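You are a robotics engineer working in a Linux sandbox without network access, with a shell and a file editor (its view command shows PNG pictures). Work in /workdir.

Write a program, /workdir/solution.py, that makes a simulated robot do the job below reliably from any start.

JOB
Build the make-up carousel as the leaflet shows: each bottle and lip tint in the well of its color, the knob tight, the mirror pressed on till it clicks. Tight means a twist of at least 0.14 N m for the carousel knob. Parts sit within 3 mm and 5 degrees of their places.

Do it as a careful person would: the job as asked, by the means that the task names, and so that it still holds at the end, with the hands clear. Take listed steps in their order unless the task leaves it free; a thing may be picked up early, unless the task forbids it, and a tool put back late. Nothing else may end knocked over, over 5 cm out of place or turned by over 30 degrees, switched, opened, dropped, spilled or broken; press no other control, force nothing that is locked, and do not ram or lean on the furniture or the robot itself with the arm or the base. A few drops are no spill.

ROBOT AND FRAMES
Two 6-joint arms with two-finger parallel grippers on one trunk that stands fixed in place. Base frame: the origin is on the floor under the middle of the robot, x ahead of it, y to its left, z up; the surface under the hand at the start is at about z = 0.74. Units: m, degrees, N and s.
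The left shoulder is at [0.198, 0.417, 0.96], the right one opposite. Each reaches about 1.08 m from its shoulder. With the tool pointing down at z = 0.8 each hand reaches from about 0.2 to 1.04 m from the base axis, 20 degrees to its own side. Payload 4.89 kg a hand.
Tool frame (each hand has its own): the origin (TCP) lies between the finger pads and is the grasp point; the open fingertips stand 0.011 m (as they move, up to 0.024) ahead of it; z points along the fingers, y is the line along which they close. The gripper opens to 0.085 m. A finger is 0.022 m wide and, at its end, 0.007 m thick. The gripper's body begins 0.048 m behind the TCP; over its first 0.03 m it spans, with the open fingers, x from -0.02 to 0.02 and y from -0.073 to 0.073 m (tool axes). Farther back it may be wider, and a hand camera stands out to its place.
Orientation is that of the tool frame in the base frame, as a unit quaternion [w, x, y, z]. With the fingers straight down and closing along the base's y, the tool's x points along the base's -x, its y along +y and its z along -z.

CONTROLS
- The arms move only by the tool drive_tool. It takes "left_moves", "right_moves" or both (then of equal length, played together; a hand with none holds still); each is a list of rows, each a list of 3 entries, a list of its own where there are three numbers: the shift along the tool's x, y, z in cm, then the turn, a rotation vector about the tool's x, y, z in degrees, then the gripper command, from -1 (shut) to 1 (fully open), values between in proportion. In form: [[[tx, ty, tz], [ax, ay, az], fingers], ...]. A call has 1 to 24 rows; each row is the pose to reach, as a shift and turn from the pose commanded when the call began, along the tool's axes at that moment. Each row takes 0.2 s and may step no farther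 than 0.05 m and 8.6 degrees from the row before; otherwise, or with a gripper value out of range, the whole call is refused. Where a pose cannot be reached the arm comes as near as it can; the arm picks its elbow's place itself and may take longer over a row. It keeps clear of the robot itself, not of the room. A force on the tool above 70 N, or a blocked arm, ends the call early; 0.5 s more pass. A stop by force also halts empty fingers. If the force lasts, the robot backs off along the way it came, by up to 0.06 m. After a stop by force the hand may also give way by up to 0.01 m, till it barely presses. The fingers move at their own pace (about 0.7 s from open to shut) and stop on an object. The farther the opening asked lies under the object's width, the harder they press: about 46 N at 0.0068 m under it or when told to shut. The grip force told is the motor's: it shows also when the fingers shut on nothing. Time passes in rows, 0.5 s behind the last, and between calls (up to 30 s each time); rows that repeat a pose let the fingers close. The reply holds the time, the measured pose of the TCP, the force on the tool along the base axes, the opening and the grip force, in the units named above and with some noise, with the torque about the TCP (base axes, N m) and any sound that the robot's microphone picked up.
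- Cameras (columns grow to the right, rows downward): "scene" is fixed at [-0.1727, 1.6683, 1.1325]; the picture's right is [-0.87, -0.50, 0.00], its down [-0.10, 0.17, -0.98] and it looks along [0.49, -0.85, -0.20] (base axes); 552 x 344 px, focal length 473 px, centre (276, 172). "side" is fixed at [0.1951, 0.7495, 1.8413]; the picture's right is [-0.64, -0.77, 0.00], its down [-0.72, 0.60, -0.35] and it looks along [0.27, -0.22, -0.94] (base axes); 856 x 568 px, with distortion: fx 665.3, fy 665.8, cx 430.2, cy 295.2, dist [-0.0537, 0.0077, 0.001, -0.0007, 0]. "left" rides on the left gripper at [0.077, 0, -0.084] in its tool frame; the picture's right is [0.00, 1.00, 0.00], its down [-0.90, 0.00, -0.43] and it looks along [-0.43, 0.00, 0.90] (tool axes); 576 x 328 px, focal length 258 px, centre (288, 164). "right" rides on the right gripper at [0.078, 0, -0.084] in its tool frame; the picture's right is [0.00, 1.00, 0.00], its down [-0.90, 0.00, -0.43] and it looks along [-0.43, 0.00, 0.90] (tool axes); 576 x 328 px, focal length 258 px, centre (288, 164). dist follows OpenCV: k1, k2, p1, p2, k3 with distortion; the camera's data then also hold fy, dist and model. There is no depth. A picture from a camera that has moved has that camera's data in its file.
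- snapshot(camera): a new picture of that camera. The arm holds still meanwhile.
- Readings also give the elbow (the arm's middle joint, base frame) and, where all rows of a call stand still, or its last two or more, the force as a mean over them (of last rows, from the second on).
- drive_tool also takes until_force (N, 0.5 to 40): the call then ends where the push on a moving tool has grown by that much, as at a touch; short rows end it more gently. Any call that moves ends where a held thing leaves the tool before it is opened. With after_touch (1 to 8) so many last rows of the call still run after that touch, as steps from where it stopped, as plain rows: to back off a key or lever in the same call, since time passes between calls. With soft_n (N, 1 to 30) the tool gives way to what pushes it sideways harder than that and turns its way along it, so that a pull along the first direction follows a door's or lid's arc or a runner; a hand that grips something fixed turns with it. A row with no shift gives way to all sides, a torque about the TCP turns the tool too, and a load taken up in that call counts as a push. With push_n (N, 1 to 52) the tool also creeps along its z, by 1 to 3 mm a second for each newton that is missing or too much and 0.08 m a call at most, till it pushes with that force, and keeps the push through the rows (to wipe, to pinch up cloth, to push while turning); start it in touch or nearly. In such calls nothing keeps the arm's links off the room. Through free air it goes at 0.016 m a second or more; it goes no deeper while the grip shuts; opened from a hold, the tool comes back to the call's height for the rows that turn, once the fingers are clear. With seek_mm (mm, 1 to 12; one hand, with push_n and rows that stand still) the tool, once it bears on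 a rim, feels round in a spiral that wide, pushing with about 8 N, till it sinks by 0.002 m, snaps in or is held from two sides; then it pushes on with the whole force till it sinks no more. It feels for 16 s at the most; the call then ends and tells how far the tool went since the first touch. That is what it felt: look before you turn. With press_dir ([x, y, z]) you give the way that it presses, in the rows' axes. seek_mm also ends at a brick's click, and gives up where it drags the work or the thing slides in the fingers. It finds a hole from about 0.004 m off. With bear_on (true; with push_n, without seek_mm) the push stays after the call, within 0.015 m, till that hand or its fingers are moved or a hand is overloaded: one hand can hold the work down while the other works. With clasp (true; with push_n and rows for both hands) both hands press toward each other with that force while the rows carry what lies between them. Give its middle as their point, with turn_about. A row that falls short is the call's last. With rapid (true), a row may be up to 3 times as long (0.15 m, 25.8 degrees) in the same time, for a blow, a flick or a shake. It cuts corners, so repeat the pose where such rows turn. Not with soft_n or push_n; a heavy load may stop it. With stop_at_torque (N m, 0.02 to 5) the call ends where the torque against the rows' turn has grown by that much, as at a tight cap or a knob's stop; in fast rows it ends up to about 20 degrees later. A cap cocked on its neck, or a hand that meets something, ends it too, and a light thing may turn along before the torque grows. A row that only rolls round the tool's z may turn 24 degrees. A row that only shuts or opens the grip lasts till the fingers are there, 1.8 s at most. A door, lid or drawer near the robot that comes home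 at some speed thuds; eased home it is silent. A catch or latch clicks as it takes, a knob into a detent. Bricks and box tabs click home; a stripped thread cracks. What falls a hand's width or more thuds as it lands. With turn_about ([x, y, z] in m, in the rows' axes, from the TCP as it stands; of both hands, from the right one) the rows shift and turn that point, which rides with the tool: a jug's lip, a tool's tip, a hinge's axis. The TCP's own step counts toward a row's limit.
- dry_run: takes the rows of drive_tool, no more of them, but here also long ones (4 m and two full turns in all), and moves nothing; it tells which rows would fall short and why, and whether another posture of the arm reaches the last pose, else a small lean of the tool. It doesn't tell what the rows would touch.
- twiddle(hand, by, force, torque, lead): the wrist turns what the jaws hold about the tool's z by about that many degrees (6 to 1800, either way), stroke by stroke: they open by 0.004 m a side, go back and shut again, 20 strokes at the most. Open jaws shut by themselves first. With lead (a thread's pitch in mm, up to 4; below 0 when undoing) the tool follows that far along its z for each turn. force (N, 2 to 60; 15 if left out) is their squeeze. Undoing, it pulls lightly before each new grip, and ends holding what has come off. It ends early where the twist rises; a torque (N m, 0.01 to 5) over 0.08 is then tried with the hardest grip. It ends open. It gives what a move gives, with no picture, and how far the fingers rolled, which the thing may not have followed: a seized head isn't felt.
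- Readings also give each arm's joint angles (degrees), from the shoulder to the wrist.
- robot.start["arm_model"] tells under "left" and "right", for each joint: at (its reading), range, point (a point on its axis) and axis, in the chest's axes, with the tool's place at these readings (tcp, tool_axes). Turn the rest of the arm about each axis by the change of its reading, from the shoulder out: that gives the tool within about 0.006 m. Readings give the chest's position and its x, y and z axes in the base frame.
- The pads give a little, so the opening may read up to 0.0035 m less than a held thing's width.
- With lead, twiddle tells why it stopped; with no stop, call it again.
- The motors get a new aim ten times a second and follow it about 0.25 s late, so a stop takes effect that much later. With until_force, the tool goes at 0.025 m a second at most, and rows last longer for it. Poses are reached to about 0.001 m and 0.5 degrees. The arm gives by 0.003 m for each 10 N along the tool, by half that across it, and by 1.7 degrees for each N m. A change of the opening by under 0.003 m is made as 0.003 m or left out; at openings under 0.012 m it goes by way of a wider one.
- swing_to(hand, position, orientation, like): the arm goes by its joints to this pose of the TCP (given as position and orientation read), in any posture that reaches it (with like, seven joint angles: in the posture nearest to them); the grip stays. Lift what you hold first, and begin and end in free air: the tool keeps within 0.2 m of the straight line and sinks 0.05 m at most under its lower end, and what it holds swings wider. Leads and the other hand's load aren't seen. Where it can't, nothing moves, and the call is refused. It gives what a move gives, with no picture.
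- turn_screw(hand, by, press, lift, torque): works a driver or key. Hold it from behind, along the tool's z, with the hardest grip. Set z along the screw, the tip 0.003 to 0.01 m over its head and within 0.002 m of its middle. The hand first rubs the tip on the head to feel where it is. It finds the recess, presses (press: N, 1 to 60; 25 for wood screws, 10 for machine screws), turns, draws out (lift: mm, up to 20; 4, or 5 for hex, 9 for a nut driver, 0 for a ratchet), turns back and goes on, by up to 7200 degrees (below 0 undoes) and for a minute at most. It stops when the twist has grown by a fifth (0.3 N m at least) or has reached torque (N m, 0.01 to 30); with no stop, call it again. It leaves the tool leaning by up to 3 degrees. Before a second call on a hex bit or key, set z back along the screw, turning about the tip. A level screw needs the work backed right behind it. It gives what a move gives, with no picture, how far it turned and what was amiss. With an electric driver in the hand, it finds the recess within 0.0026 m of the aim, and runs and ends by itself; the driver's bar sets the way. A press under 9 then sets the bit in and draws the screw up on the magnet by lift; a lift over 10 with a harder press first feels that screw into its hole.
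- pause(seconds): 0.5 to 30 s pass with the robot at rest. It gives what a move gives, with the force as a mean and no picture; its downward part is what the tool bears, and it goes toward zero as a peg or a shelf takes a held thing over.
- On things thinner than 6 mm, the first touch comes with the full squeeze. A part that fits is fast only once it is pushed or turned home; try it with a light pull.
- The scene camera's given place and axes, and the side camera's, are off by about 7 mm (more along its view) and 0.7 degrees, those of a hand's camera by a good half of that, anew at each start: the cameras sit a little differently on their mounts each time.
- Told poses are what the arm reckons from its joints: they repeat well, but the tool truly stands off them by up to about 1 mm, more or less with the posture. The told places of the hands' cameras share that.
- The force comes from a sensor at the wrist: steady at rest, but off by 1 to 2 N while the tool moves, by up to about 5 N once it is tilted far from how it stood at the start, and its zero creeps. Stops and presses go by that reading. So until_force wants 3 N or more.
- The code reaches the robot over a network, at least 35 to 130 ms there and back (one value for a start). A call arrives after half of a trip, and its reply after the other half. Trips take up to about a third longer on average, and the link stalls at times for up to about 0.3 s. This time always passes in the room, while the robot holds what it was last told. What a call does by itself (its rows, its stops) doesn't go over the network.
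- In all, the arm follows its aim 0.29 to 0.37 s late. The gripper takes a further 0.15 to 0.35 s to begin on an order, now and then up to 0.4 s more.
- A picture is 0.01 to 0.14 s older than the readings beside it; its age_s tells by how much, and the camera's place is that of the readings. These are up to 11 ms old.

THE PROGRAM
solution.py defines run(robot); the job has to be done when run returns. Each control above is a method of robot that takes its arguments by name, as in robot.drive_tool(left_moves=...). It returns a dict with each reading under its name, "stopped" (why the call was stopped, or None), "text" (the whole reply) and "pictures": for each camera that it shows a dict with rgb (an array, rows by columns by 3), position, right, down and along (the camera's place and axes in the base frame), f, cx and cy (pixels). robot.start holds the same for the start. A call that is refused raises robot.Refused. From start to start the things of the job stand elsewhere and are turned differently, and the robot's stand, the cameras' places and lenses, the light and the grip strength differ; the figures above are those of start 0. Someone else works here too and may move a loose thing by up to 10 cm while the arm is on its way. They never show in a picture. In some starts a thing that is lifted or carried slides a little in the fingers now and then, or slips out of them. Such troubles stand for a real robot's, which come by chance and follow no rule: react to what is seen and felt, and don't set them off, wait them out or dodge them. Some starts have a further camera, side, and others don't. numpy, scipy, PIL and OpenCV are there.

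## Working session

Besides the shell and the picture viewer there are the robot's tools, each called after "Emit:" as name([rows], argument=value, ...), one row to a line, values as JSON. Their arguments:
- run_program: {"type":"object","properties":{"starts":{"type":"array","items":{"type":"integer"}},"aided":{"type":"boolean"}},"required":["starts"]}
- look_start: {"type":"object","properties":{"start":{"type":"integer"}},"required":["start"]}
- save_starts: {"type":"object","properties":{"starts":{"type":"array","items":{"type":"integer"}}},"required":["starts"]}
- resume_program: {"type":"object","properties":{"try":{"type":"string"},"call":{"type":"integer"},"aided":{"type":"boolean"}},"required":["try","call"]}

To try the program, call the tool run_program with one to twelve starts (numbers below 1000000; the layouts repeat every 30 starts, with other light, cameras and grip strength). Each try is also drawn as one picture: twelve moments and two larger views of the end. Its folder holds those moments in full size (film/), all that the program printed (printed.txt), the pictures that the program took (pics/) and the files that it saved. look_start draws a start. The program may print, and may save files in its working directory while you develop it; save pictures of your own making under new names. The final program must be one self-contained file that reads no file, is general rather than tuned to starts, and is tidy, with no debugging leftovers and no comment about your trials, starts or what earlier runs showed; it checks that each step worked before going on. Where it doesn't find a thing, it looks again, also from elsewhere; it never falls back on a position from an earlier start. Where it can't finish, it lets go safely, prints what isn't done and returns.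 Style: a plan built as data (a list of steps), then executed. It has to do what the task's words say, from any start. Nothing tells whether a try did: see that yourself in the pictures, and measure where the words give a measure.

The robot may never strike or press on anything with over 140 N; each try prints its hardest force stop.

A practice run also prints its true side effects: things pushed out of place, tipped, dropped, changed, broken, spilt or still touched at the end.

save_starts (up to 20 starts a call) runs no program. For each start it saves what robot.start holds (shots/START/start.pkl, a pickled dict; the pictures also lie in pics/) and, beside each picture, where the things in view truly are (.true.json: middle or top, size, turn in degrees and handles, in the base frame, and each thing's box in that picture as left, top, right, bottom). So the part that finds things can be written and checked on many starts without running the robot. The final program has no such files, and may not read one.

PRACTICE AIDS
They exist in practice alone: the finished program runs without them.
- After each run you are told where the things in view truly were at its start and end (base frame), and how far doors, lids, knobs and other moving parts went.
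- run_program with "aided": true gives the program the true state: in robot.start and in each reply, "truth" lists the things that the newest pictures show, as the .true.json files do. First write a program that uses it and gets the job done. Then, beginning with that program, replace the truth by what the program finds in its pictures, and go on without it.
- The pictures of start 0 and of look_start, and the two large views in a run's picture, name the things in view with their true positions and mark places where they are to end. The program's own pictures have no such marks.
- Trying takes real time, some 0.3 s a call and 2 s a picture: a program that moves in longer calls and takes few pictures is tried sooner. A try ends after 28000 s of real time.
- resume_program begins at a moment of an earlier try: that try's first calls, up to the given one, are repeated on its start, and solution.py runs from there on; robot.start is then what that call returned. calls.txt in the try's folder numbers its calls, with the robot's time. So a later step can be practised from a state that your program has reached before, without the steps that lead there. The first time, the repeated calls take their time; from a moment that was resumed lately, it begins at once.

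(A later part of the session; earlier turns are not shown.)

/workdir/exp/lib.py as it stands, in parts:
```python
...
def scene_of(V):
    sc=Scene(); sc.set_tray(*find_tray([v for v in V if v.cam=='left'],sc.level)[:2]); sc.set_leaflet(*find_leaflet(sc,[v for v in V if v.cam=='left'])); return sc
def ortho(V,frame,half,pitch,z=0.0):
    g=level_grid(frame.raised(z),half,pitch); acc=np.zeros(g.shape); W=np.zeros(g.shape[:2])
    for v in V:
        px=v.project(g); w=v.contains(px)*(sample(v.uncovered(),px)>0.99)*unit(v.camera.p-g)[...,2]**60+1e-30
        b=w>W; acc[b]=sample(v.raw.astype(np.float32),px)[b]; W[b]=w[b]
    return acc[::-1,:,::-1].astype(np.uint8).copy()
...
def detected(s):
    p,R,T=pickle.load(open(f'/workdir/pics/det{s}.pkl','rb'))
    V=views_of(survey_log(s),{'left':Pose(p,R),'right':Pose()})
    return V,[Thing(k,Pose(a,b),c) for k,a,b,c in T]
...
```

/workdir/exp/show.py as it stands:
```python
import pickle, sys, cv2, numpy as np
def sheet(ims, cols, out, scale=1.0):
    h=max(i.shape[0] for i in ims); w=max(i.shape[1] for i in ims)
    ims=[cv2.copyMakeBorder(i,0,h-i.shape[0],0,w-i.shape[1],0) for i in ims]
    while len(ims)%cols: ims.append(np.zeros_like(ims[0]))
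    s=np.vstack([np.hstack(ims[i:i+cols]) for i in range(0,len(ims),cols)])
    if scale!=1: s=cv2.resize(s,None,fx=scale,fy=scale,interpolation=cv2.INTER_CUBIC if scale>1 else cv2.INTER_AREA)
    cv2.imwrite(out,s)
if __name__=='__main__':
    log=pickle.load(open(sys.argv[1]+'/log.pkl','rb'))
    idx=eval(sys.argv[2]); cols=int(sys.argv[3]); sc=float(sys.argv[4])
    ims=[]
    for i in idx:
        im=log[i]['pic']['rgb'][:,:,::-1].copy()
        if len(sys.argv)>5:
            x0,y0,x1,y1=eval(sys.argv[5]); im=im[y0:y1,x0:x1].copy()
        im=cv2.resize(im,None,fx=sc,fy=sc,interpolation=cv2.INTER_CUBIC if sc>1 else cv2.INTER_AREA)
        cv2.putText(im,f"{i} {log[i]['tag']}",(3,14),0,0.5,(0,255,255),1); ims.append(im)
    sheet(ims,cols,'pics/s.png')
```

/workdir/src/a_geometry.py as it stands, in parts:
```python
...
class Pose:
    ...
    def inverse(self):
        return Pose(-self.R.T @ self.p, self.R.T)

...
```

```bash
cd /workdir && cat src/g_hand.py
```

```text
# ---------------------------------------------------------------------------
# Moving a hand
# ---------------------------------------------------------------------------

ROW_SHIFT, ROW_TURN, MAX_ROWS = 0.04, 8.0, 22
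TRANSIT_HEIGHT = 0.076


class Setback(Exception):
    """An attempt that went wrong; the step may be tried again."""


def straight(start, goal, step=ROW_SHIFT):
    distance, angle = start.gap(goal)
    count = max(1, int(np.ceil(max(distance / step, angle / ROW_TURN))))
    return [start.blend(goal, (k + 1) / count) for k in range(count)]


def through(poses, step=ROW_SHIFT):
    """Rows along straight lines from the first pose through all the others."""
    return [row for a, b in itertools.pairwise(poses) if max(a.gap(b)) > 1e-6
            for row in straight(a, b, step)] or [poses[-1]]


class Hand:
    def __init__(self, robot, side, scene):
        self.robot, self.side, self.scene = robot, side, scene
        self.arm = Kinematics(robot.start, side)
        self.camera = Camera()
        self.partner = None
        self.asked = FULL_OPENING
        self.load, self.grip = None, None
        self.read(robot.start)
        outward = -self.arm.sense
        self.rest = Pose(self.arm.base + toward(42 * outward) * 0.44 + UP * 0.15, tool_axes(55 * outward))

    def read(self, reply):
        w, x, y, z = reply[f"{self.side}_orientation"]
        self.pose = Pose(reply[f"{self.side}_position"], Rotation.from_quat([x, y, z, w]).as_matrix())
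        self.opening = reply[f"{self.side}_width"]
        self.force = np.array(reply[f"{self.side}_contact_force"])
        self.torque = np.array(reply[f"{self.side}_ft_torque"])
        if self.load:
            self.load.pose = self.pose @ self.grip
        return reply

    def rows(self, path):
        jaws = float(np.clip(2 * self.asked / FULL_OPENING - 1, -1, 1))
        rows, last = [], np.zeros(3)
        for step in (self.pose.inverse @ pose for pose in path):
            rotation = turn_of(step.R)
            last = min(rotation, rotation - 360 * unit(rotation), key=lambda each: np.linalg.norm(each - last))
            rows.append([(step.p * 100).tolist(), last.tolist(), jaws])
        return {f"{self.side}_moves": rows}

    def drive(self, path, **options):
        """Plays the poses as rows and returns the last reply, which tells of any stop."""
        for first in range(0, len(path), MAX_ROWS):
            rows = path[first:first + MAX_ROWS]
            rows = straight(self.pose, rows[0], 0.048)[:-1] + rows
            reply = self.read(self.robot.drive_tool(**self.rows(rows), **options))
            if reply["stopped"]:
                break
        return reply

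    def follow(self, path):
        """Plays a path through free air."""
        reply = self.drive(path + path[-1:])
        distance, angle = self.pose.gap(path[-1])
        if reply["stopped"] or distance > 0.006 or angle > 2.5:
            raise Setback(f"the {self.side} arm fell short: {reply['stopped'] or 'out of reach'}")

    def move(self, *goals, step=ROW_SHIFT):
        self.follow(through([self.pose, *goals], step))

    def move_exactly(self, goal, step=ROW_SHIFT):
        for _ in range(3):
            self.move(goal, step=step)
            distance, angle = self.pose.gap(goal)
            if distance < 0.2 * MM and angle < 0.2:
                break

    def jaws(self, opening):
        self.asked = opening
        return self.drive([self.pose])

    def look(self):
        picture = self.robot.snapshot(camera=self.side)["pictures"][self.side]
        return View(picture, self.camera, self.pose, self.opening, self.load)

    def solids(self):
        """The gripper and its load in the tool frame."""
        load = [(self.grip, self.load.shape.pieces)] if self.load else []
        return Solids((Pose(), gripper_pieces(self.opening)), *load)

    def can_take(self, pose):
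        """Whether the arm reaches the pose and keeps off the table, the leaflet and the other arm."""
        solution = self.arm.solve(pose)
        if solution is None:
            return False
        joints = solution[1][3:]
        if joints[:, 2].min() < self.scene.level + 0.08:
            return False
        if np.linalg.norm(self.scene.leaflet[::7, None] - joints, axis=2).min(initial=1.0) < 0.085:
            return False
        resting = np.vstack([self.partner.rest.p, self.partner.rest.p + UP * self.arm.TOOL])
        return np.linalg.norm(np.vstack([joints, pose.p])[:, None] - resting, axis=2).min() > 0.24

    def swing(self, start, goal):
        """Rows that swing the wrist round the arm's base and roll the tool within its range."""
        ends = []
        for pose in (start, goal):
            wrist = self.arm.wrist_centre(pose) - self.arm.base
            radius, swing, heading = np.hypot(wrist[0], wrist[1]), bearing_of(wrist), heading_of(pose.R)
            middle = swing - self.arm.sense * np.degrees(np.arcsin(min(1, self.arm.OFFSET / radius)))
            ends.append([radius, swing, middle + wrap(heading - middle), pose.p[2]])
        ends = np.array(ends)
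        tilts = [Pose(R=turn(z=-end[2]) @ pose.R) for end, pose in zip(ends, (start, goal))]
        poses = []
        for share in np.linspace(0, 1, 81):
            radius, swing, heading, height = ends[0] + (ends[1] - ends[0]) * share
            axes = turn(z=heading) @ tilts[0].blend(tilts[1], share).R
            point = self.arm.base + toward(swing) * radius + self.arm.TOOL * axes[:, 2]
            poses.append(Pose([point[0], point[1], height], axes))
        rows = [start]
        for pose, after in itertools.pairwise(poses):
            distance, angle = rows[-1].gap(after)
            if distance > ROW_SHIFT or angle > ROW_TURN:
                rows.append(pose)
        return rows[1:] + [goal]

    def within_reach(self, pose):
        """The pose, drawn in toward the base as far as the arm needs."""
        inward = -toward(bearing_of(self.arm.wrist_centre(pose) - self.arm.base))
        for pull in np.arange(0.0, 0.2, 0.01):
            if self.arm.solve(pose.moved(inward * pull)):
                return pose.moved(inward * pull)
        return pose

    def route(self, goal, margin=0.012):
        """The lowest free way to the goal: up, across and down. None if there is none."""
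        solids, obstacles, ends = self.solids(), self.scene.obstacles([self.load]), (self.pose, goal)
        room = [min(margin, clearance(solids, end, obstacles) - MM) for end in ends]
        floor = self.scene.level + (TRANSIT_HEIGHT if flat_distance(self.pose.p, goal.p) > 0.03 else 0.003)

        def is_free(pose):
            needed = min(margin, *(free + 0.3 * pose.gap(end)[0] for free, end in zip(room, ends)))
            return (self.can_take(pose) and solids.lowest(pose) > floor
                    and clearance(solids, pose, obstacles) >= needed)

        for height in min(self.pose.p[2], goal.p[2]) + np.arange(0.0, 0.42, 0.02):
            a, b = (self.within_reach(end.raised(max(0.0, height - end.p[2]))) for end in ends)
            across = self.swing(a, b)
            fine = through([a, *across], 0.02)
            if all(map(is_free, [a, b] + fine[len(fine) // 2:] + fine[:len(fine) // 2])) and all(
                    clearance(solids, pose, obstacles) >= min(free, 0.004)
                    for leg, free in zip(([self.pose, a], [b, goal]), room) for pose in through(leg, 0.015)):
                return through([self.pose, a, *across, goal])
        return None

    def reaches(self, path):
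        """Asks the robot whether its own body is in the way."""
        picks = np.unique(np.linspace(0, len(path) - 1, 16).round().astype(int))
        try:
            reply = self.robot.dry_run(**self.rows([path[i] for i in picks]))
        except self.robot.Refused:
            return True
        return "fall short" not in reply["text"]

    def travel(self, goal, then=()):
        """Goes to the goal if there is a way, and one on from there through the further poses."""
        if goal is not self.rest:
            self.partner.park()
        path = self.route(goal)
        if path is None or not self.reaches(path + through([goal, *then])):
            return False
        self.follow(path)
        return True

    def park(self):
        if self.pose.gap(self.rest)[0] > 0.02 and not self.travel(self.rest):
            raise Setback(f"no way to park the {self.side} arm")

    def view(self, target, distance, heading, lean, spread=90):
        """A picture of the target, taken as nearly as can be from the direction asked, or None."""
        solids, obstacles = self.solids(), self.scene.obstacles([self.load], target)
        options = sorted(itertools.product(range(-spread, spread + 1, 15), range(-30, 46, 5)),
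                         key=lambda option: 0.3 * abs(option[0]) + abs(option[1] - lean))
        poses = (Pose(target, tool_axes(heading + side, tilt)) @ Pose(-(CAMERA_ON_TOOL @ (UP * distance)))
                 for side, tilt in options)
        free = (pose for pose in poses if self.can_take(pose) and clearance(solids, pose, obstacles) > 0.015
                and solids.lowest(pose) > self.scene.level + TRANSIT_HEIGHT)
        for pose in itertools.islice(free, 0, 30, 3):
            if self.travel(pose):
                return self.look()
        return None
```

```bash
cd /workdir && cat src/h_search.py; cat exp/lib.py
```

```text
# ---------------------------------------------------------------------------
# Finding the tray and the parts in pictures
# ---------------------------------------------------------------------------

SEARCH_PITCH = 3 * MM
TRAY_BORDER = 5.5 * MM
FOUND, SURE = 0.48, 0.68


def level_grid(frame, half, pitch):
    xs, ys = (np.arange(-h, h + pitch / 2, pitch) for h in half)
    return frame @ np.stack(np.meshgrid(xs, ys, 0.0), -1)[:, :, 0]


def painted(views, points, paint):
    """The mean over the views of a paint at these points, and how many views show each."""
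    total, count = np.zeros((2, *points.shape[:-1]))
    for view in views:
        pixels = view.project(points)
        shown = view.contains(pixels) & (sample(view.uncovered(), pixels) > 0.99)
        total += shown * sample(view.paint(paint), pixels)
        count += shown
    return total / np.maximum(count, 1), count


def largest_patch(mask, least):
    labels, count = ndimage.label(ndimage.binary_opening(mask, iterations=3))
    sizes = np.bincount(labels.ravel())[1:]
    return labels == sizes.argmax() + 1 if count and sizes.max() > least else None


def find_tray(views, level):
    """The tray's frame (y away from the robot) and half sizes, and whether all of it was seen."""
    pitch = 0.003
    grid = level_grid(Pose([0.7, 0.0, level], turn(z=20)), (0.8, 1.2), pitch)
    purple, seen = painted(views, grid, "tray")
    region = largest_patch(purple > 0.45, 0.01 / pitch ** 2)
    if region is None:
        return None
    centre, size, angle = cv2.minAreaRect(grid[region][:, :2].astype(np.float32))
    if size[0] < size[1]:
        size, angle = size[::-1], angle + 90
    if toward(angle + 90)[:2] @ centre < 0:
        angle += 180
    tray, half = Pose([*centre, level], turn(z=angle)), np.array(size) / 2 + TRAY_BORDER
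    around = (np.abs((tray.inverse @ grid)[..., :2]) < half + 0.02).all(-1)
    return tray, half, (seen[around] > 0).mean() > 0.95


def find_leaflet(scene, views):
    """The ends of the leaflet's lower edge; if it isn't seen, all the room behind the tray."""
    pitch, (half_length, half_depth) = 0.003, scene.tray_half
    behind = scene.tray @ Pose([0.0, half_depth + 0.14, -TRAY_THICKNESS])
    grid = level_grid(behind, (half_length + 0.1, 0.13), pitch)
    white = ndimage.binary_closing(painted(views, grid, "steel")[0] > 0.55, iterations=3)
    region = largest_patch(white, 0.008 / pitch ** 2)
    if region is not None:
        hull = cv2.convexHull((behind.inverse @ grid[region])[:, :2].astype(np.float32))
        corners = np.pad(cv2.approxPolyDP(hull, 0.008, True)[:, 0], ((0, 0), (0, 1)))
        left, right = max(zip(corners, np.roll(corners, -1, 0)), key=lambda side: side[1][0] - side[0][0])
        if right[0] - left[0] > 0.3:
            return behind @ np.array([left + 0.02 * unit(left - right), right + 0.02 * unit(right - left)])
    return behind @ np.array([[-half_length, -0.12, 0.0], [half_length, -0.12, 0.0]])


@functools.cache
def probes(kind):
    """Points just inside the part, which have their piece's paint, and just outside, which don't."""
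    shape, groups = SHAPES[kind], {}
    for piece in shape.pieces:
        if piece.paint:
            skin = piece.pose.inverse @ surface_points([piece], 5 * MM)
            inside = piece.pose @ (skin * np.maximum(1 - 2 * MM / piece.half, 0.0))
            outside = piece.pose @ (skin * (1 + 5 * MM / piece.half))
            outside = outside[Solids((Pose(), shape.pieces)).distance(outside) > 3 * MM]
            groups.setdefault((piece.paint, 1.0), []).extend(inside)
            groups.setdefault((piece.paint, -0.5), []).extend(outside)
    chance = np.random.default_rng(0)
    return {key: chance.permutation(points)[:40] for key, points in groups.items() if points}


class PaintVolume:
    """How strongly the views agree on a paint at each place over the table."""

    def __init__(self, scene, views, known, region=None):
        centre, half = region or (scene.tray.p, scene.tray_half + (0.14, 0.12))
        self.scene, self.views = scene, views
        self.grid = level_grid(Pose(centre, scene.tray.R), half, SEARCH_PITCH)
        self.grid[..., 2] = scene.ground(self.grid)
        self.masks = [view.uncovered(known) for view in views]
        self.layers = {}
        table = sum(painted(views, self.grid, paint)[0] for paint in ("tray", "wood")) > 0.6
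        self.on_table = ndimage.binary_fill_holes(
            ndimage.distance_transform_edt(~ndimage.binary_opening(table, iterations=3)) < 9)
        if len(scene.leaflet):
            self.on_table &= KDTree(scene.leaflet[:, :2]).query(self.grid[..., :2])[0] > 0.012

    def layer(self, paint, index):
        if (paint, index) not in self.layers:
            points = (self.grid + UP * index * SEARCH_PITCH).astype(np.float32)
            total, count = np.zeros((2, *points.shape[:2]), np.float32)
            for view, mask in zip(self.views, self.masks):
                pixels = view.project(points).astype(np.float32)
                shown = cv2.remap(mask, pixels, None, cv2.INTER_NEAREST)
                total += shown * cv2.remap(view.paint(paint), pixels, None, cv2.INTER_LINEAR)
                count += shown
            self.layers[paint, index] = np.pad((total / (count + 0.3)) ** 1.3, 40)
        return self.layers[paint, index]

    def match(self, kind, stance):
        """For each place of the grid, how well the part in that stance explains the paints."""
        rows, columns = self.grid.shape[:2]
        merits = {paint: np.zeros((rows, columns), np.float32) for paint, _ in probes(kind)}
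        for (paint, sign), points in probes(kind).items():
            cells = np.round((stance @ points) / SEARCH_PITCH).astype(int)
            cells = cells[(cells[:, 2] >= 0) & (cells[:, 2] < 26)] + (40, 40, 0)
            for x, y, z in cells:
                merits[paint] += self.layer(paint, z)[y:y + rows, x:x + columns] * np.float32(sign / len(cells))
        floors = [np.maximum(merit, 0) + (0.01 if paint in BOTTLES + TINTS else 0.1) for paint, merit in merits.items()]
        return np.prod(floors, 0) ** (1 / len(floors)) * self.on_table

    def seeds(self, kind, stance, count):
        """The likeliest places of the part in one stance, each with its poses for all turns."""
        shape = SHAPES[kind]
        period = shape.symmetry if stance.tilt < 1 else 180 if shape.flips and stance.tilt > 89 else 360
        stances = [Pose(R=turn(z=yaw)) @ stance for yaw in np.arange(0, max(period, 1), 10)]
        merits = np.array([self.match(kind, each) for each in stances])
        best = merits.max(0)
        peaks = np.argwhere((best == ndimage.maximum_filter(best, 7)) & (best > max(0.12, 0.4 * best.max())))
        for y, x in sorted(peaks, key=lambda peak: -best[tuple(peak)])[:count]:
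            top, left = max(0, y - 4), max(0, x - 4)
            near = merits[:, top:y + 5, left:x + 5]
            spots = [np.unravel_index(each.argmax(), each.shape) for each in near]
            order = np.argsort(-near.max((1, 2)))[:36 if shape.shiny else 4]
            yield [Pose(self.grid[top + spots[k][0], left + spots[k][1]], self.scene.tray.R) @ stances[k]
                   for k in order]


def agreement(thing, views, others, shifts=np.zeros((1, 3))):
    """How well the pictures bear out the thing's edges and paints, from 0 to 1, for each shift."""
    around = [other.placed for other in others if other is not thing]
    solids, pieces = Solids(thing.placed), thing.shape.pieces
    supports, paints, spills = [], {}, [np.zeros((len(shifts), 1))]
    for view in views:
        edges = outline(view, thing, around, 3.0 if len(shifts) == 1 else 4.5)
        if len(edges.points) < 8 or edges.share < 0.25:
            continue
        moves = (view.project(thing.middle + shifts) - view.project(thing.middle))[:, None]
        supports.append(view.edge_support(edges.pixels + moves, edges.normals))
        inner = view.pixels_around(thing, 12)
        pixels = np.vstack([inner, edges.pixels + 2.5 * edges.normals, edges.pixels - 2.5 * edges.normals])
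        depth, index = solids.cast(view.camera.p, view.rays(pixels))
        shown = depth < in_the_way(view, thing, around).cast(view.camera.p, view.rays(pixels), MM)[0]
        hit, count = np.isfinite(depth)[len(inner):], len(edges.pixels)
        spilt = ~hit & np.roll(hit, count)
        names = np.array([piece.paint for piece in pieces])[index]
        for name in set(names[shown]) - {""}:
            paints.setdefault(name, []).append(sample(view.paint(name), pixels[shown & (names == name)] + moves))
            beside = pixels[len(inner):][spilt & (np.roll(names[len(inner):], count) == name)]
            spills.append(sample(view.paint(name), beside + moves))
    if not paints:
        return np.zeros(len(shifts))
    paints = [np.hstack(values) for values in paints.values()]
    colour = np.average([values.mean(1) for values in paints], 0, [values.shape[1] ** 0.5 for values in paints])
    colour = np.minimum(colour / 0.7, 1.0) * (1 - 0.6 * np.hstack(spills).mean(1))
    return np.hstack(supports).mean(1) ** 0.7 * colour ** 0.5


def by_score(thing):
    return thing.score


def shift_grid(reach, pitch, heights):
    ticks = np.arange(-reach, reach + pitch / 2, pitch)
    return np.stack(np.meshgrid(ticks, ticks, heights), -1).reshape(-1, 3) * MM


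def shifted(thing, views, others, shifts):
    scores = agreement(thing, views, others, shifts)
    return Thing(thing.kind, thing.pose.moved(shifts[scores.argmax()]), scores.max())


def fitted(thing, views, others):
    thing = Thing(thing.kind, thing.pose)
    fit([thing], [resting_tie(thing, views)], views, others, reaches=(2.5, 2, 2, 1.5))
    thing.score = agreement(thing, views, others)[0]
    return thing


def best_of(kind, poses, views, others):
    """The thing that fits the views best, starting from about these poses."""
    deep = len(views) > 2
    coarse = shift_grid(7.5, 1.5, np.arange(-8, 9, 4) if deep else [0])
    fine = shift_grid(4.5, 0.75, np.arange(-6, 7, 1.5) if deep else [0])
    trials = sorted((shifted(Thing(kind, pose), views, others, coarse) for pose in poses), key=by_score)[-3:]
    if trials[-1].score < 0.25:
        return trials[-1]
    best = max((fitted(thing, views, others) for thing in trials), key=by_score)
    for _ in range(2):
        other = shifted(best, views, others, fine)
        if best.pose.gap(other.pose)[0] < 0.8 * MM:
            break
        best = max(best, fitted(other, views, others), key=by_score)
    return best


def overlap(a, b):
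    """Whether two things take up much of the same room."""
    small, large = sorted((a, b), key=lambda thing: thing.shape.extent)
    if np.linalg.norm(a.middle - b.middle) > a.shape.extent + b.shape.extent:
        return False
    return (Solids(large.placed).distance(small.pose @ small.shape.cloud[::3]) < 1.5 * MM).mean() > 0.25


def resting_tie(thing, views):
    """A resting part's freedom in a fit: several views may also tell its height and a lean."""
    if thing.pose.tilt < 2:
        upright = Pose(thing.pose.p, turn_onto(thing.pose.axis, UP) @ thing.pose.R)
        return Tie(upright, (6, 6, 3 if len(views) > 2 else 0.7), (0.05, 0.05, 10), Pose(thing.middle))
    if len(views) > 2:
        return Tie(thing.pose, (6, 6, 3), (5, 5, 10), Pose(thing.middle))
    return Tie(thing.pose, (6, 6, 0.7), (0.3, 0.3, 10), Pose(thing.middle))


def search(scene, views, kinds, known, region=None, least=FOUND):
    """The things of these kinds that the views show beside the known ones, and their stands."""
    volume, found = PaintVolume(scene, views, known, region), []
    candidates = {kind: [] for kind in kinds}
    for kind, things in candidates.items():
        forms = [f"{kind} on {STANDS[kind][0]}", kind] if kind in STANDS else [kind]
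        for form, stance in [(form, stance) for form in forms for stance in SHAPES[form].stances()]:
            for poses in volume.seeds(form, stance, kinds.count(kind) + 3):
                if sum(thing.score > SURE for thing in things) >= kinds.count(kind):
                    break
                if not any(overlap(Thing(form, poses[0]), other) for other in known):
                    things.append(best_of(form, poses, views, known))
    wanted = list(kinds)
    ranked = sorted(((kind, thing) for kind, things in candidates.items() for thing in things),
                    key=lambda pair: -pair[1].score - 0.05 * (pair[0] != pair[1].kind))
    search.candidates = ranked
    for kind, thing in ranked:
        if kind in wanted and thing.score > 0.7 * least and not any(overlap(thing, other) for other in found):
            wanted.remove(kind)
            found.append(thing)
    for index, thing in enumerate(found if len(found) > 1 else []):
        found[index] = best_of(thing.kind, [thing.pose], views, known + found[:index] + found[index + 1:])
    return [part for thing in found if thing.score > least for part in off_stand(thing)]


def off_stand(thing):
    kind, _, stand = thing.kind.partition(" on ")
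    if not stand:
        return [thing]
    return [Thing(kind, thing.pose @ Pose(UP * STANDS[kind][1]), thing.score), Thing(stand, thing.pose)]


import pickle,sys,glob,json,time
for f in sorted(glob.glob('/workdir/src/*.py')): exec(compile(open(f).read(),f,'exec'))
from show import sheet
class FakeRobot:
    class Refused(Exception): pass
    def __init__(s,n): s.start=pickle.load(open(f'/workdir/shots/{n%30}/start.pkl','rb'))
def truth(s): return json.load(open(f'/workdir/shots/{s%30}/pics/000_scene.true.json'))['things']
def runlog(s): return pickle.load(open(sorted(glob.glob(f'/workdir/runs/0*_start{s}/log.pkl'))[-1],'rb'))
def views_of(log,mounts=None):
    mounts=mounts or {'left':Pose(),'right':Pose()}; V=[]
    for l in log:
        v=View(l['pic'],Camera(mounts[l['cam']]),Pose(l['p'],l['R']),l['w']); v.tag=l['tag']; v.cam=l['cam']; v.raw=l['pic']['rgb']; V.append(v)
    return V
def pic_log(run):
    out=[]
    for f in sorted(glob.glob(run+'/pics/*.png')):
        n,cam=f.split('/')[-1][:-4].split('_')
        if n=='000' or cam not in('left','right'): continue
        pic=json.load(open(f[:-4]+'.json')); pic['rgb']=cv2.imread(f)[:,:,::-1].copy()
        ax=Rotation.from_matrix(np.array([pic['right'],pic['down'],pic['along']]).T).as_matrix()
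        tool=Pose(pic['position'],ax)@CAMERA_ON_TOOL.inverse
        out.append(dict(cam=cam,pic=pic,p=tool.p,R=tool.R,w=0.085,tag=''))
    return out
def survey_log(s):
    run=sorted(glob.glob(f'/workdir/runs/00[78]_start{s}'))[-1]; L=pic_log(run)
    k=0
    for l in L:
        if l['pic']['position'][2]>1.22: l['tag']='wide'
        else: l['tag']='survey' if k<8 else 'calib'; k+=1
    return L
STARTS=[0,2,4,5,6,7,8,9,10,12,13,15,16,17,25]
def scene_of(V):
    sc=Scene(); sc.set_tray(*find_tray([v for v in V if v.cam=='left'],sc.level)[:2]); sc.set_leaflet(*find_leaflet(sc,[v for v in V if v.cam=='left'])); return sc
def ortho(V,frame,half,pitch,z=0.0):
    g=level_grid(frame.raised(z),half,pitch); acc=np.zeros(g.shape); W=np.zeros(g.shape[:2])
    for v in V:
        px=v.project(g); w=v.contains(px)*(sample(v.uncovered(),px)>0.99)*unit(v.camera.p-g)[...,2]**60+1e-30
        b=w>W; acc[b]=sample(v.raw.astype(np.float32),px)[b]; W[b]=w[b]
    return acc[::-1,:,::-1].astype(np.uint8).copy()
NAMES={'carousel foot':'foot','turntable bearing':'bearing','large carousel tier':'large tier','carousel divider':'divider','carousel spacer':'spacer','small carousel tier':'small tier'}
def kind_of(n): return NAMES.get(n) or n.split()[0]+(' bottle' if 'lacquer' in n else ' tint')
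def true_things(T,upright=True):
    out=[]
    for t in T:
        k=kind_of(t['name'])
        if upright and t['tilt']>2: continue
        out.append(Thing(k,Pose([*t['centre'][:2],t['foot_top_z'][0]],turn(z=t['yaw']))))
    return out
def overlay(v,things,S=2,colour=(0,255,0)):
    im=cv2.resize(v.raw[:,:,::-1],None,fx=S,fy=S,interpolation=cv2.INTER_CUBIC)
    for t in things:
        e=outline(v,t,[o.placed for o in things if o is not t])
        for p in (e.pixels+0.5)*S-0.5: cv2.circle(im,(int(p[0]*16),int(p[1]*16)),12,colour,-1,cv2.LINE_AA,4)
    return im
def calibrated(s):
    p,R,T=pickle.load(open('/workdir/pics/cal.pkl','rb'))[s]
    V=views_of(survey_log(s),{'left':Pose(p,R),'right':Pose()})
    return V,[Thing(k,Pose(a,b)) for k,a,b in T]
def detected(s):
    p,R,T=pickle.load(open(f'/workdir/pics/det{s}.pkl','rb'))
    V=views_of(survey_log(s),{'left':Pose(p,R),'right':Pose()})
    return V,[Thing(k,Pose(a,b),c) for k,a,b,c in T]
def crop(v,t,others=(),S=None,size=150,draw=True,pad=1.3):
    c=v.project(t.middle); half=pad*v.focal*t.shape.extent/(v.camera.inverse@t.middle)[2]; S=size/2/half
    M=np.array([[S,0,(half-c[0])*S],[0,S,(half-c[1])*S]])
    im=cv2.warpAffine((255*(v.raw[:,:,::-1]/255.)**0.8).astype(np.uint8),M,(size,size),flags=cv2.INTER_CUBIC)
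    if draw:
        e=outline(v,t,[o.placed for o in others if o is not t])
        for p in e.pixels@M[:,:2].T+M[:,2]: cv2.circle(im,(int(p[0]*16),int(p[1]*16)),12,(0,255,0),-1,cv2.LINE_AA,4)
    return im
def crops(V,t,T=(),n=4,**k):
    ok=[v for v in V if v.contains(v.project(t.middle),12) and (v.camera.inverse@t.middle)[2]>0 and outline(v,t).share>0.6]
    ok=sorted(ok,key=lambda v:np.linalg.norm(v.camera.p-t.middle))[:n]
    ims=[crop(v,t,T,**k) for v in ok]; sz=k.get('size',150)
    return ims+[np.zeros((sz,sz,3),np.uint8)]*(n-len(ims))
```

View /workdir/start0/pics/000_side.png

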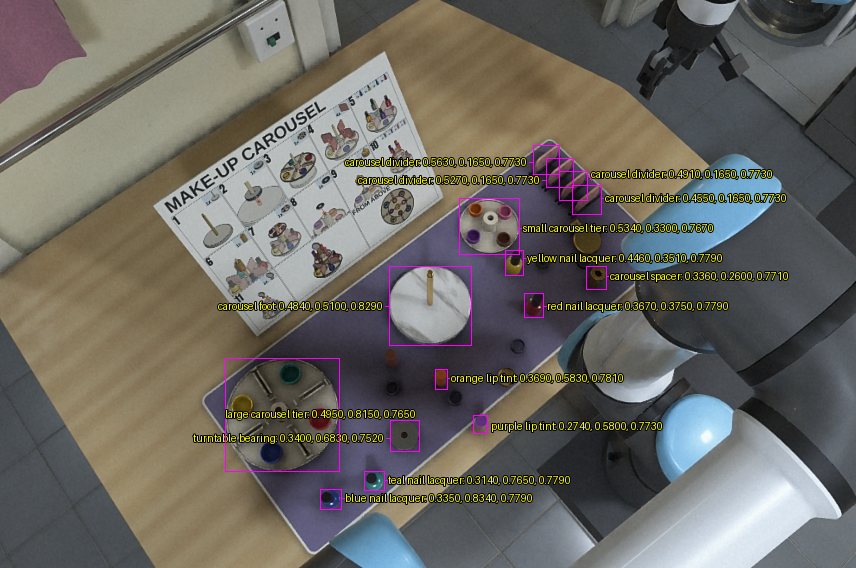

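```bash
cd /workdir && cat exp/det.py exp/e4.py exp/show.py; ls pics | head -50; ls runs | tail -30
```

```text
from lib import *
BIG=['foot','large tier','small tier']+['divider']*4
SMALL=[f'{c} bottle' for c in BOTTLES]+[f'{c} tint' for c in TINTS]+['mirror','spacer','knob','bearing','washer']
res={}
for s in eval(sys.argv[1]):
    t0=time.time(); V=views_of(survey_log(s)); sc=scene_of(V); S=[v for v in V if v.tag=='survey']
    big=search(sc,S,BIG[:3],[],least=0.2); t1=time.time()
    fit(big,[Tie(t.pose,(8,8,1),(.1,.1,8)) for t in big],S,search=8,reaches=(2,),mount_tie=Tie(Pose(),[4]*3,[.5]*3))
    S=[v for v in V if v.tag!='wide' and v.cam=='left']
    fit(big,[Tie(t.pose,(8,8,1),(.1,.1,8)) for t in big],S,search=14,mount_tie=Tie(Pose(),[4]*3,[.5]*3))
    sc=scene_of(V); print((sc.tray.inverse@sc.leaflet[[0,44]])[:,:2].round(2).ravel(),end=' ')
    for t in big: t.score=agreement(t,S,big)[0]
    big+=search(sc,S,BIG[3:],big,least=0.2); small=search(sc,S,SMALL,big,least=0.2); C=search.candidates; t2=time.time()
    fix=search(sc,S,['cup']*4+['peg'],big+small,least=0.2)
    T=truth(s); txt=[]
    for t in big+small+fix:
        tt=[x for x in T if kind_of(x['name'])==t.kind]
        e=min([np.linalg.norm(t.middle-x['centre']) for x in tt],default=0)*1000
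        nxt=max([c.score for k,c in C if k==t.kind and np.linalg.norm(c.middle-t.middle)>0.012],default=0)
        if t.score and (e>2.5 or t.score<0.6 and t not in fix or nxt>t.score-0.15 or 7<t.pose.tilt<80): txt.append('%s %.2f/%.2f e%.0f t%.0f'%(t.kind,t.score,nxt,e,t.pose.tilt))
    miss=[k for k in set(BIG+SMALL) if sum(t.kind==k for t in big+small)<(BIG+SMALL).count(k)]
    print(s,'%.0f+%.0f+%.0fs'%(t1-t0,t2-t1,time.time()-t2),'MISS',miss,'; '.join(txt),flush=True)
    pickle.dump((S[0].mount.p,S[0].mount.R,[(t.kind,t.pose.p,t.pose.R,t.score) for t in big+small+fix]),open(f'pics/det{s}.pkl','wb'))
import pickle, time
LOG=[]
def look(self,tag=''):
    rep=self.robot.snapshot(camera=self.side); pic=rep['pictures'][self.side]
    LOG.append(dict(tag=tag,cam=self.side,pic=dict(pic),p=self.pose.p,R=self.pose.R,w=self.opening,truth=rep.get('truth')))
    return View(pic,self.mount,self.pose,self.opening)
Hand.look=look
def view(hand,target,distance,heading,lean,tag,spread=1.0):
    sol=hand.solids(); obs=hand.scene.obstacles()
    opts=sorted(itertools.product(range(-90,91,15),range(-30,46,5)),key=lambda o:abs(o[0])*0.3+abs(o[1]-lean))
    for dh,l in opts:
        g=hand.camera_pose(target,distance,heading+dh,l)
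        if hand.is_free(g,sol,obs,0.02) and hand.travel(g):
            return hand.look(tag)
    print('no view',tag)
def run(robot):
    sc=Scene(); L,R=Hand(robot,'left',sc),Hand(robot,'right',sc)
    assert R.travel(R.rest_pose()); L.read(robot.pause(seconds=0.5))
    V=[view(L,np.array([0.55,y,sc.level]),0.56,0,-20,'wide') for y in (0.45,0.0)]
    tray,half,whole=find_tray(V,sc.level)
    if not whole:
        V+=[view(L,tray@np.array([x,0,0]),0.56,bearing_of(tray.R[:,1]),-20,'wide') for x in (0.2,-0.2)]
        tray,half,whole=find_tray(V,sc.level)
    print(half.round(3),whole)
    sc.tray,sc.tray_half=tray,half
    sc.leaflet=np.array([tray@np.array([x,half[1]+0.02+0.4*z,z]) for x in np.arange(-.3,.3,.01) for z in np.arange(0,.3,.01)])
    big=[]
    for t in robot.start['truth']:
        if 'foot' in t['name']: sc.things['foot']=Thing('foot',Pose([*t['centre'][:2],0.748]))
        if 'tier' in t['name'] or 'divider' in t['name']: big.append(np.array([*t['centre'][:2],0.76]))
    h=bearing_of(tray.R[:,1])
    for x in (0.33,0.11,-0.11,-0.33): view(L,tray@np.array([x,-0.02,0]),0.35,h,-20,'survey')
    for x in (-0.22,0.0,0.22,0.4): view(L,tray@np.array([x,-0.06,0]),0.33,h,0,'survey2')
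    for H in (L,R):
        t=min(big,key=lambda p:abs(flat_distance(p,H.arm.base)-0.6))
        h0=bearing_of(t-H.arm.base)
        for dh,l,d in ((0,-20,0.32),(0,25,0.19),(70,15,0.2),(0,-20,0.19),(-70,15,0.2),(-100,-10,0.24)): view(H,t,d,h0+dh,l,'calib')
        H.travel(H.rest_pose())
    pickle.dump(LOG,open('log.pkl','wb'))
import pickle, sys, cv2, numpy as np
def sheet(ims, cols, out, scale=1.0):
    h=max(i.shape[0] for i in ims); w=max(i.shape[1] for i in ims)
    ims=[cv2.copyMakeBorder(i,0,h-i.shape[0],0,w-i.shape[1],0) for i in ims]
    while len(ims)%cols: ims.append(np.zeros_like(ims[0]))
    s=np.vstack([np.hstack(ims[i:i+cols]) for i in range(0,len(ims),cols)])
    if scale!=1: s=cv2.resize(s,None,fx=scale,fy=scale,interpolation=cv2.INTER_CUBIC if scale>1 else cv2.INTER_AREA)
    cv2.imwrite(out,s)
if __name__=='__main__':
    log=pickle.load(open(sys.argv[1]+'/log.pkl','rb'))
    idx=eval(sys.argv[2]); cols=int(sys.argv[3]); sc=float(sys.argv[4])
    ims=[]
    for i in idx:
        im=log[i]['pic']['rgb'][:,:,::-1].copy()
        if len(sys.argv)>5:
            x0,y0,x1,y1=eval(sys.argv[5]); im=im[y0:y1,x0:x1].copy()
        im=cv2.resize(im,None,fx=sc,fy=sc,interpolation=cv2.INTER_CUBIC if sc>1 else cv2.INTER_AREA)
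        cv2.putText(im,f"{i} {log[i]['tag']}",(3,14),0,0.5,(0,255,255),1); ims.append(im)
    sheet(ims,cols,'pics/s.png')
a.png
b.png
cal.pkl
col.pkl
det0.pkl
det10.pkl
det12.pkl
det13.pkl
det15.pkl
det16.pkl
det17.pkl
det2.pkl
det25.pkl
det4.pkl
det5.pkl
det6.pkl
det7.pkl
det8.pkl
det9.pkl
items.pkl
knob1.pkl
mirror1.pkl
mount.pkl
mount2.pkl
s.png
side0.png
side1.png
side2.png
side3.png
side4.png
washer1.pkl
003_start1
004_start1
005_start1
006_start1
007_start15
007_start25
007_start8
008_start0
008_start10
008_start12
008_start13
008_start16
008_start17
008_start2
008_start4
008_start5
008_start6
008_start7
008_start9
009_start7
```

```bash
cd /workdir/exp && export OMP_NUM_THREADS=1 OPENBLAS_NUM_THREADS=1 && cat > q.py <<'E'
from lib import *
ims=[]
for s in (0,7,25):
    V,T=detected(s); sc=scene_of(V); S=[v for v in V if v.tag=='survey']
    half=np.array([0.47,0.24]); pitch=0.001
    im=ortho(S,sc.tray,half,pitch,0.01); im=(255*(im/255.)**0.7).astype(np.uint8)
    for t in T:
        p=(sc.tray.inverse@t.middle)[:2]; x,y=(p[0]+half[0])/pitch,(half[1]-p[1])/pitch
        cv2.putText(im,t.kind+('' if t.pose.tilt<3 else ' %.0f'%t.pose.tilt),(int(x),int(y)),0,0.36,(0,255,255),1,cv2.LINE_AA)
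    ims.append(im)
sheet(ims,1,'/workdir/pics/a.png')
E
python3 q.py
```

```text
(no output)
```

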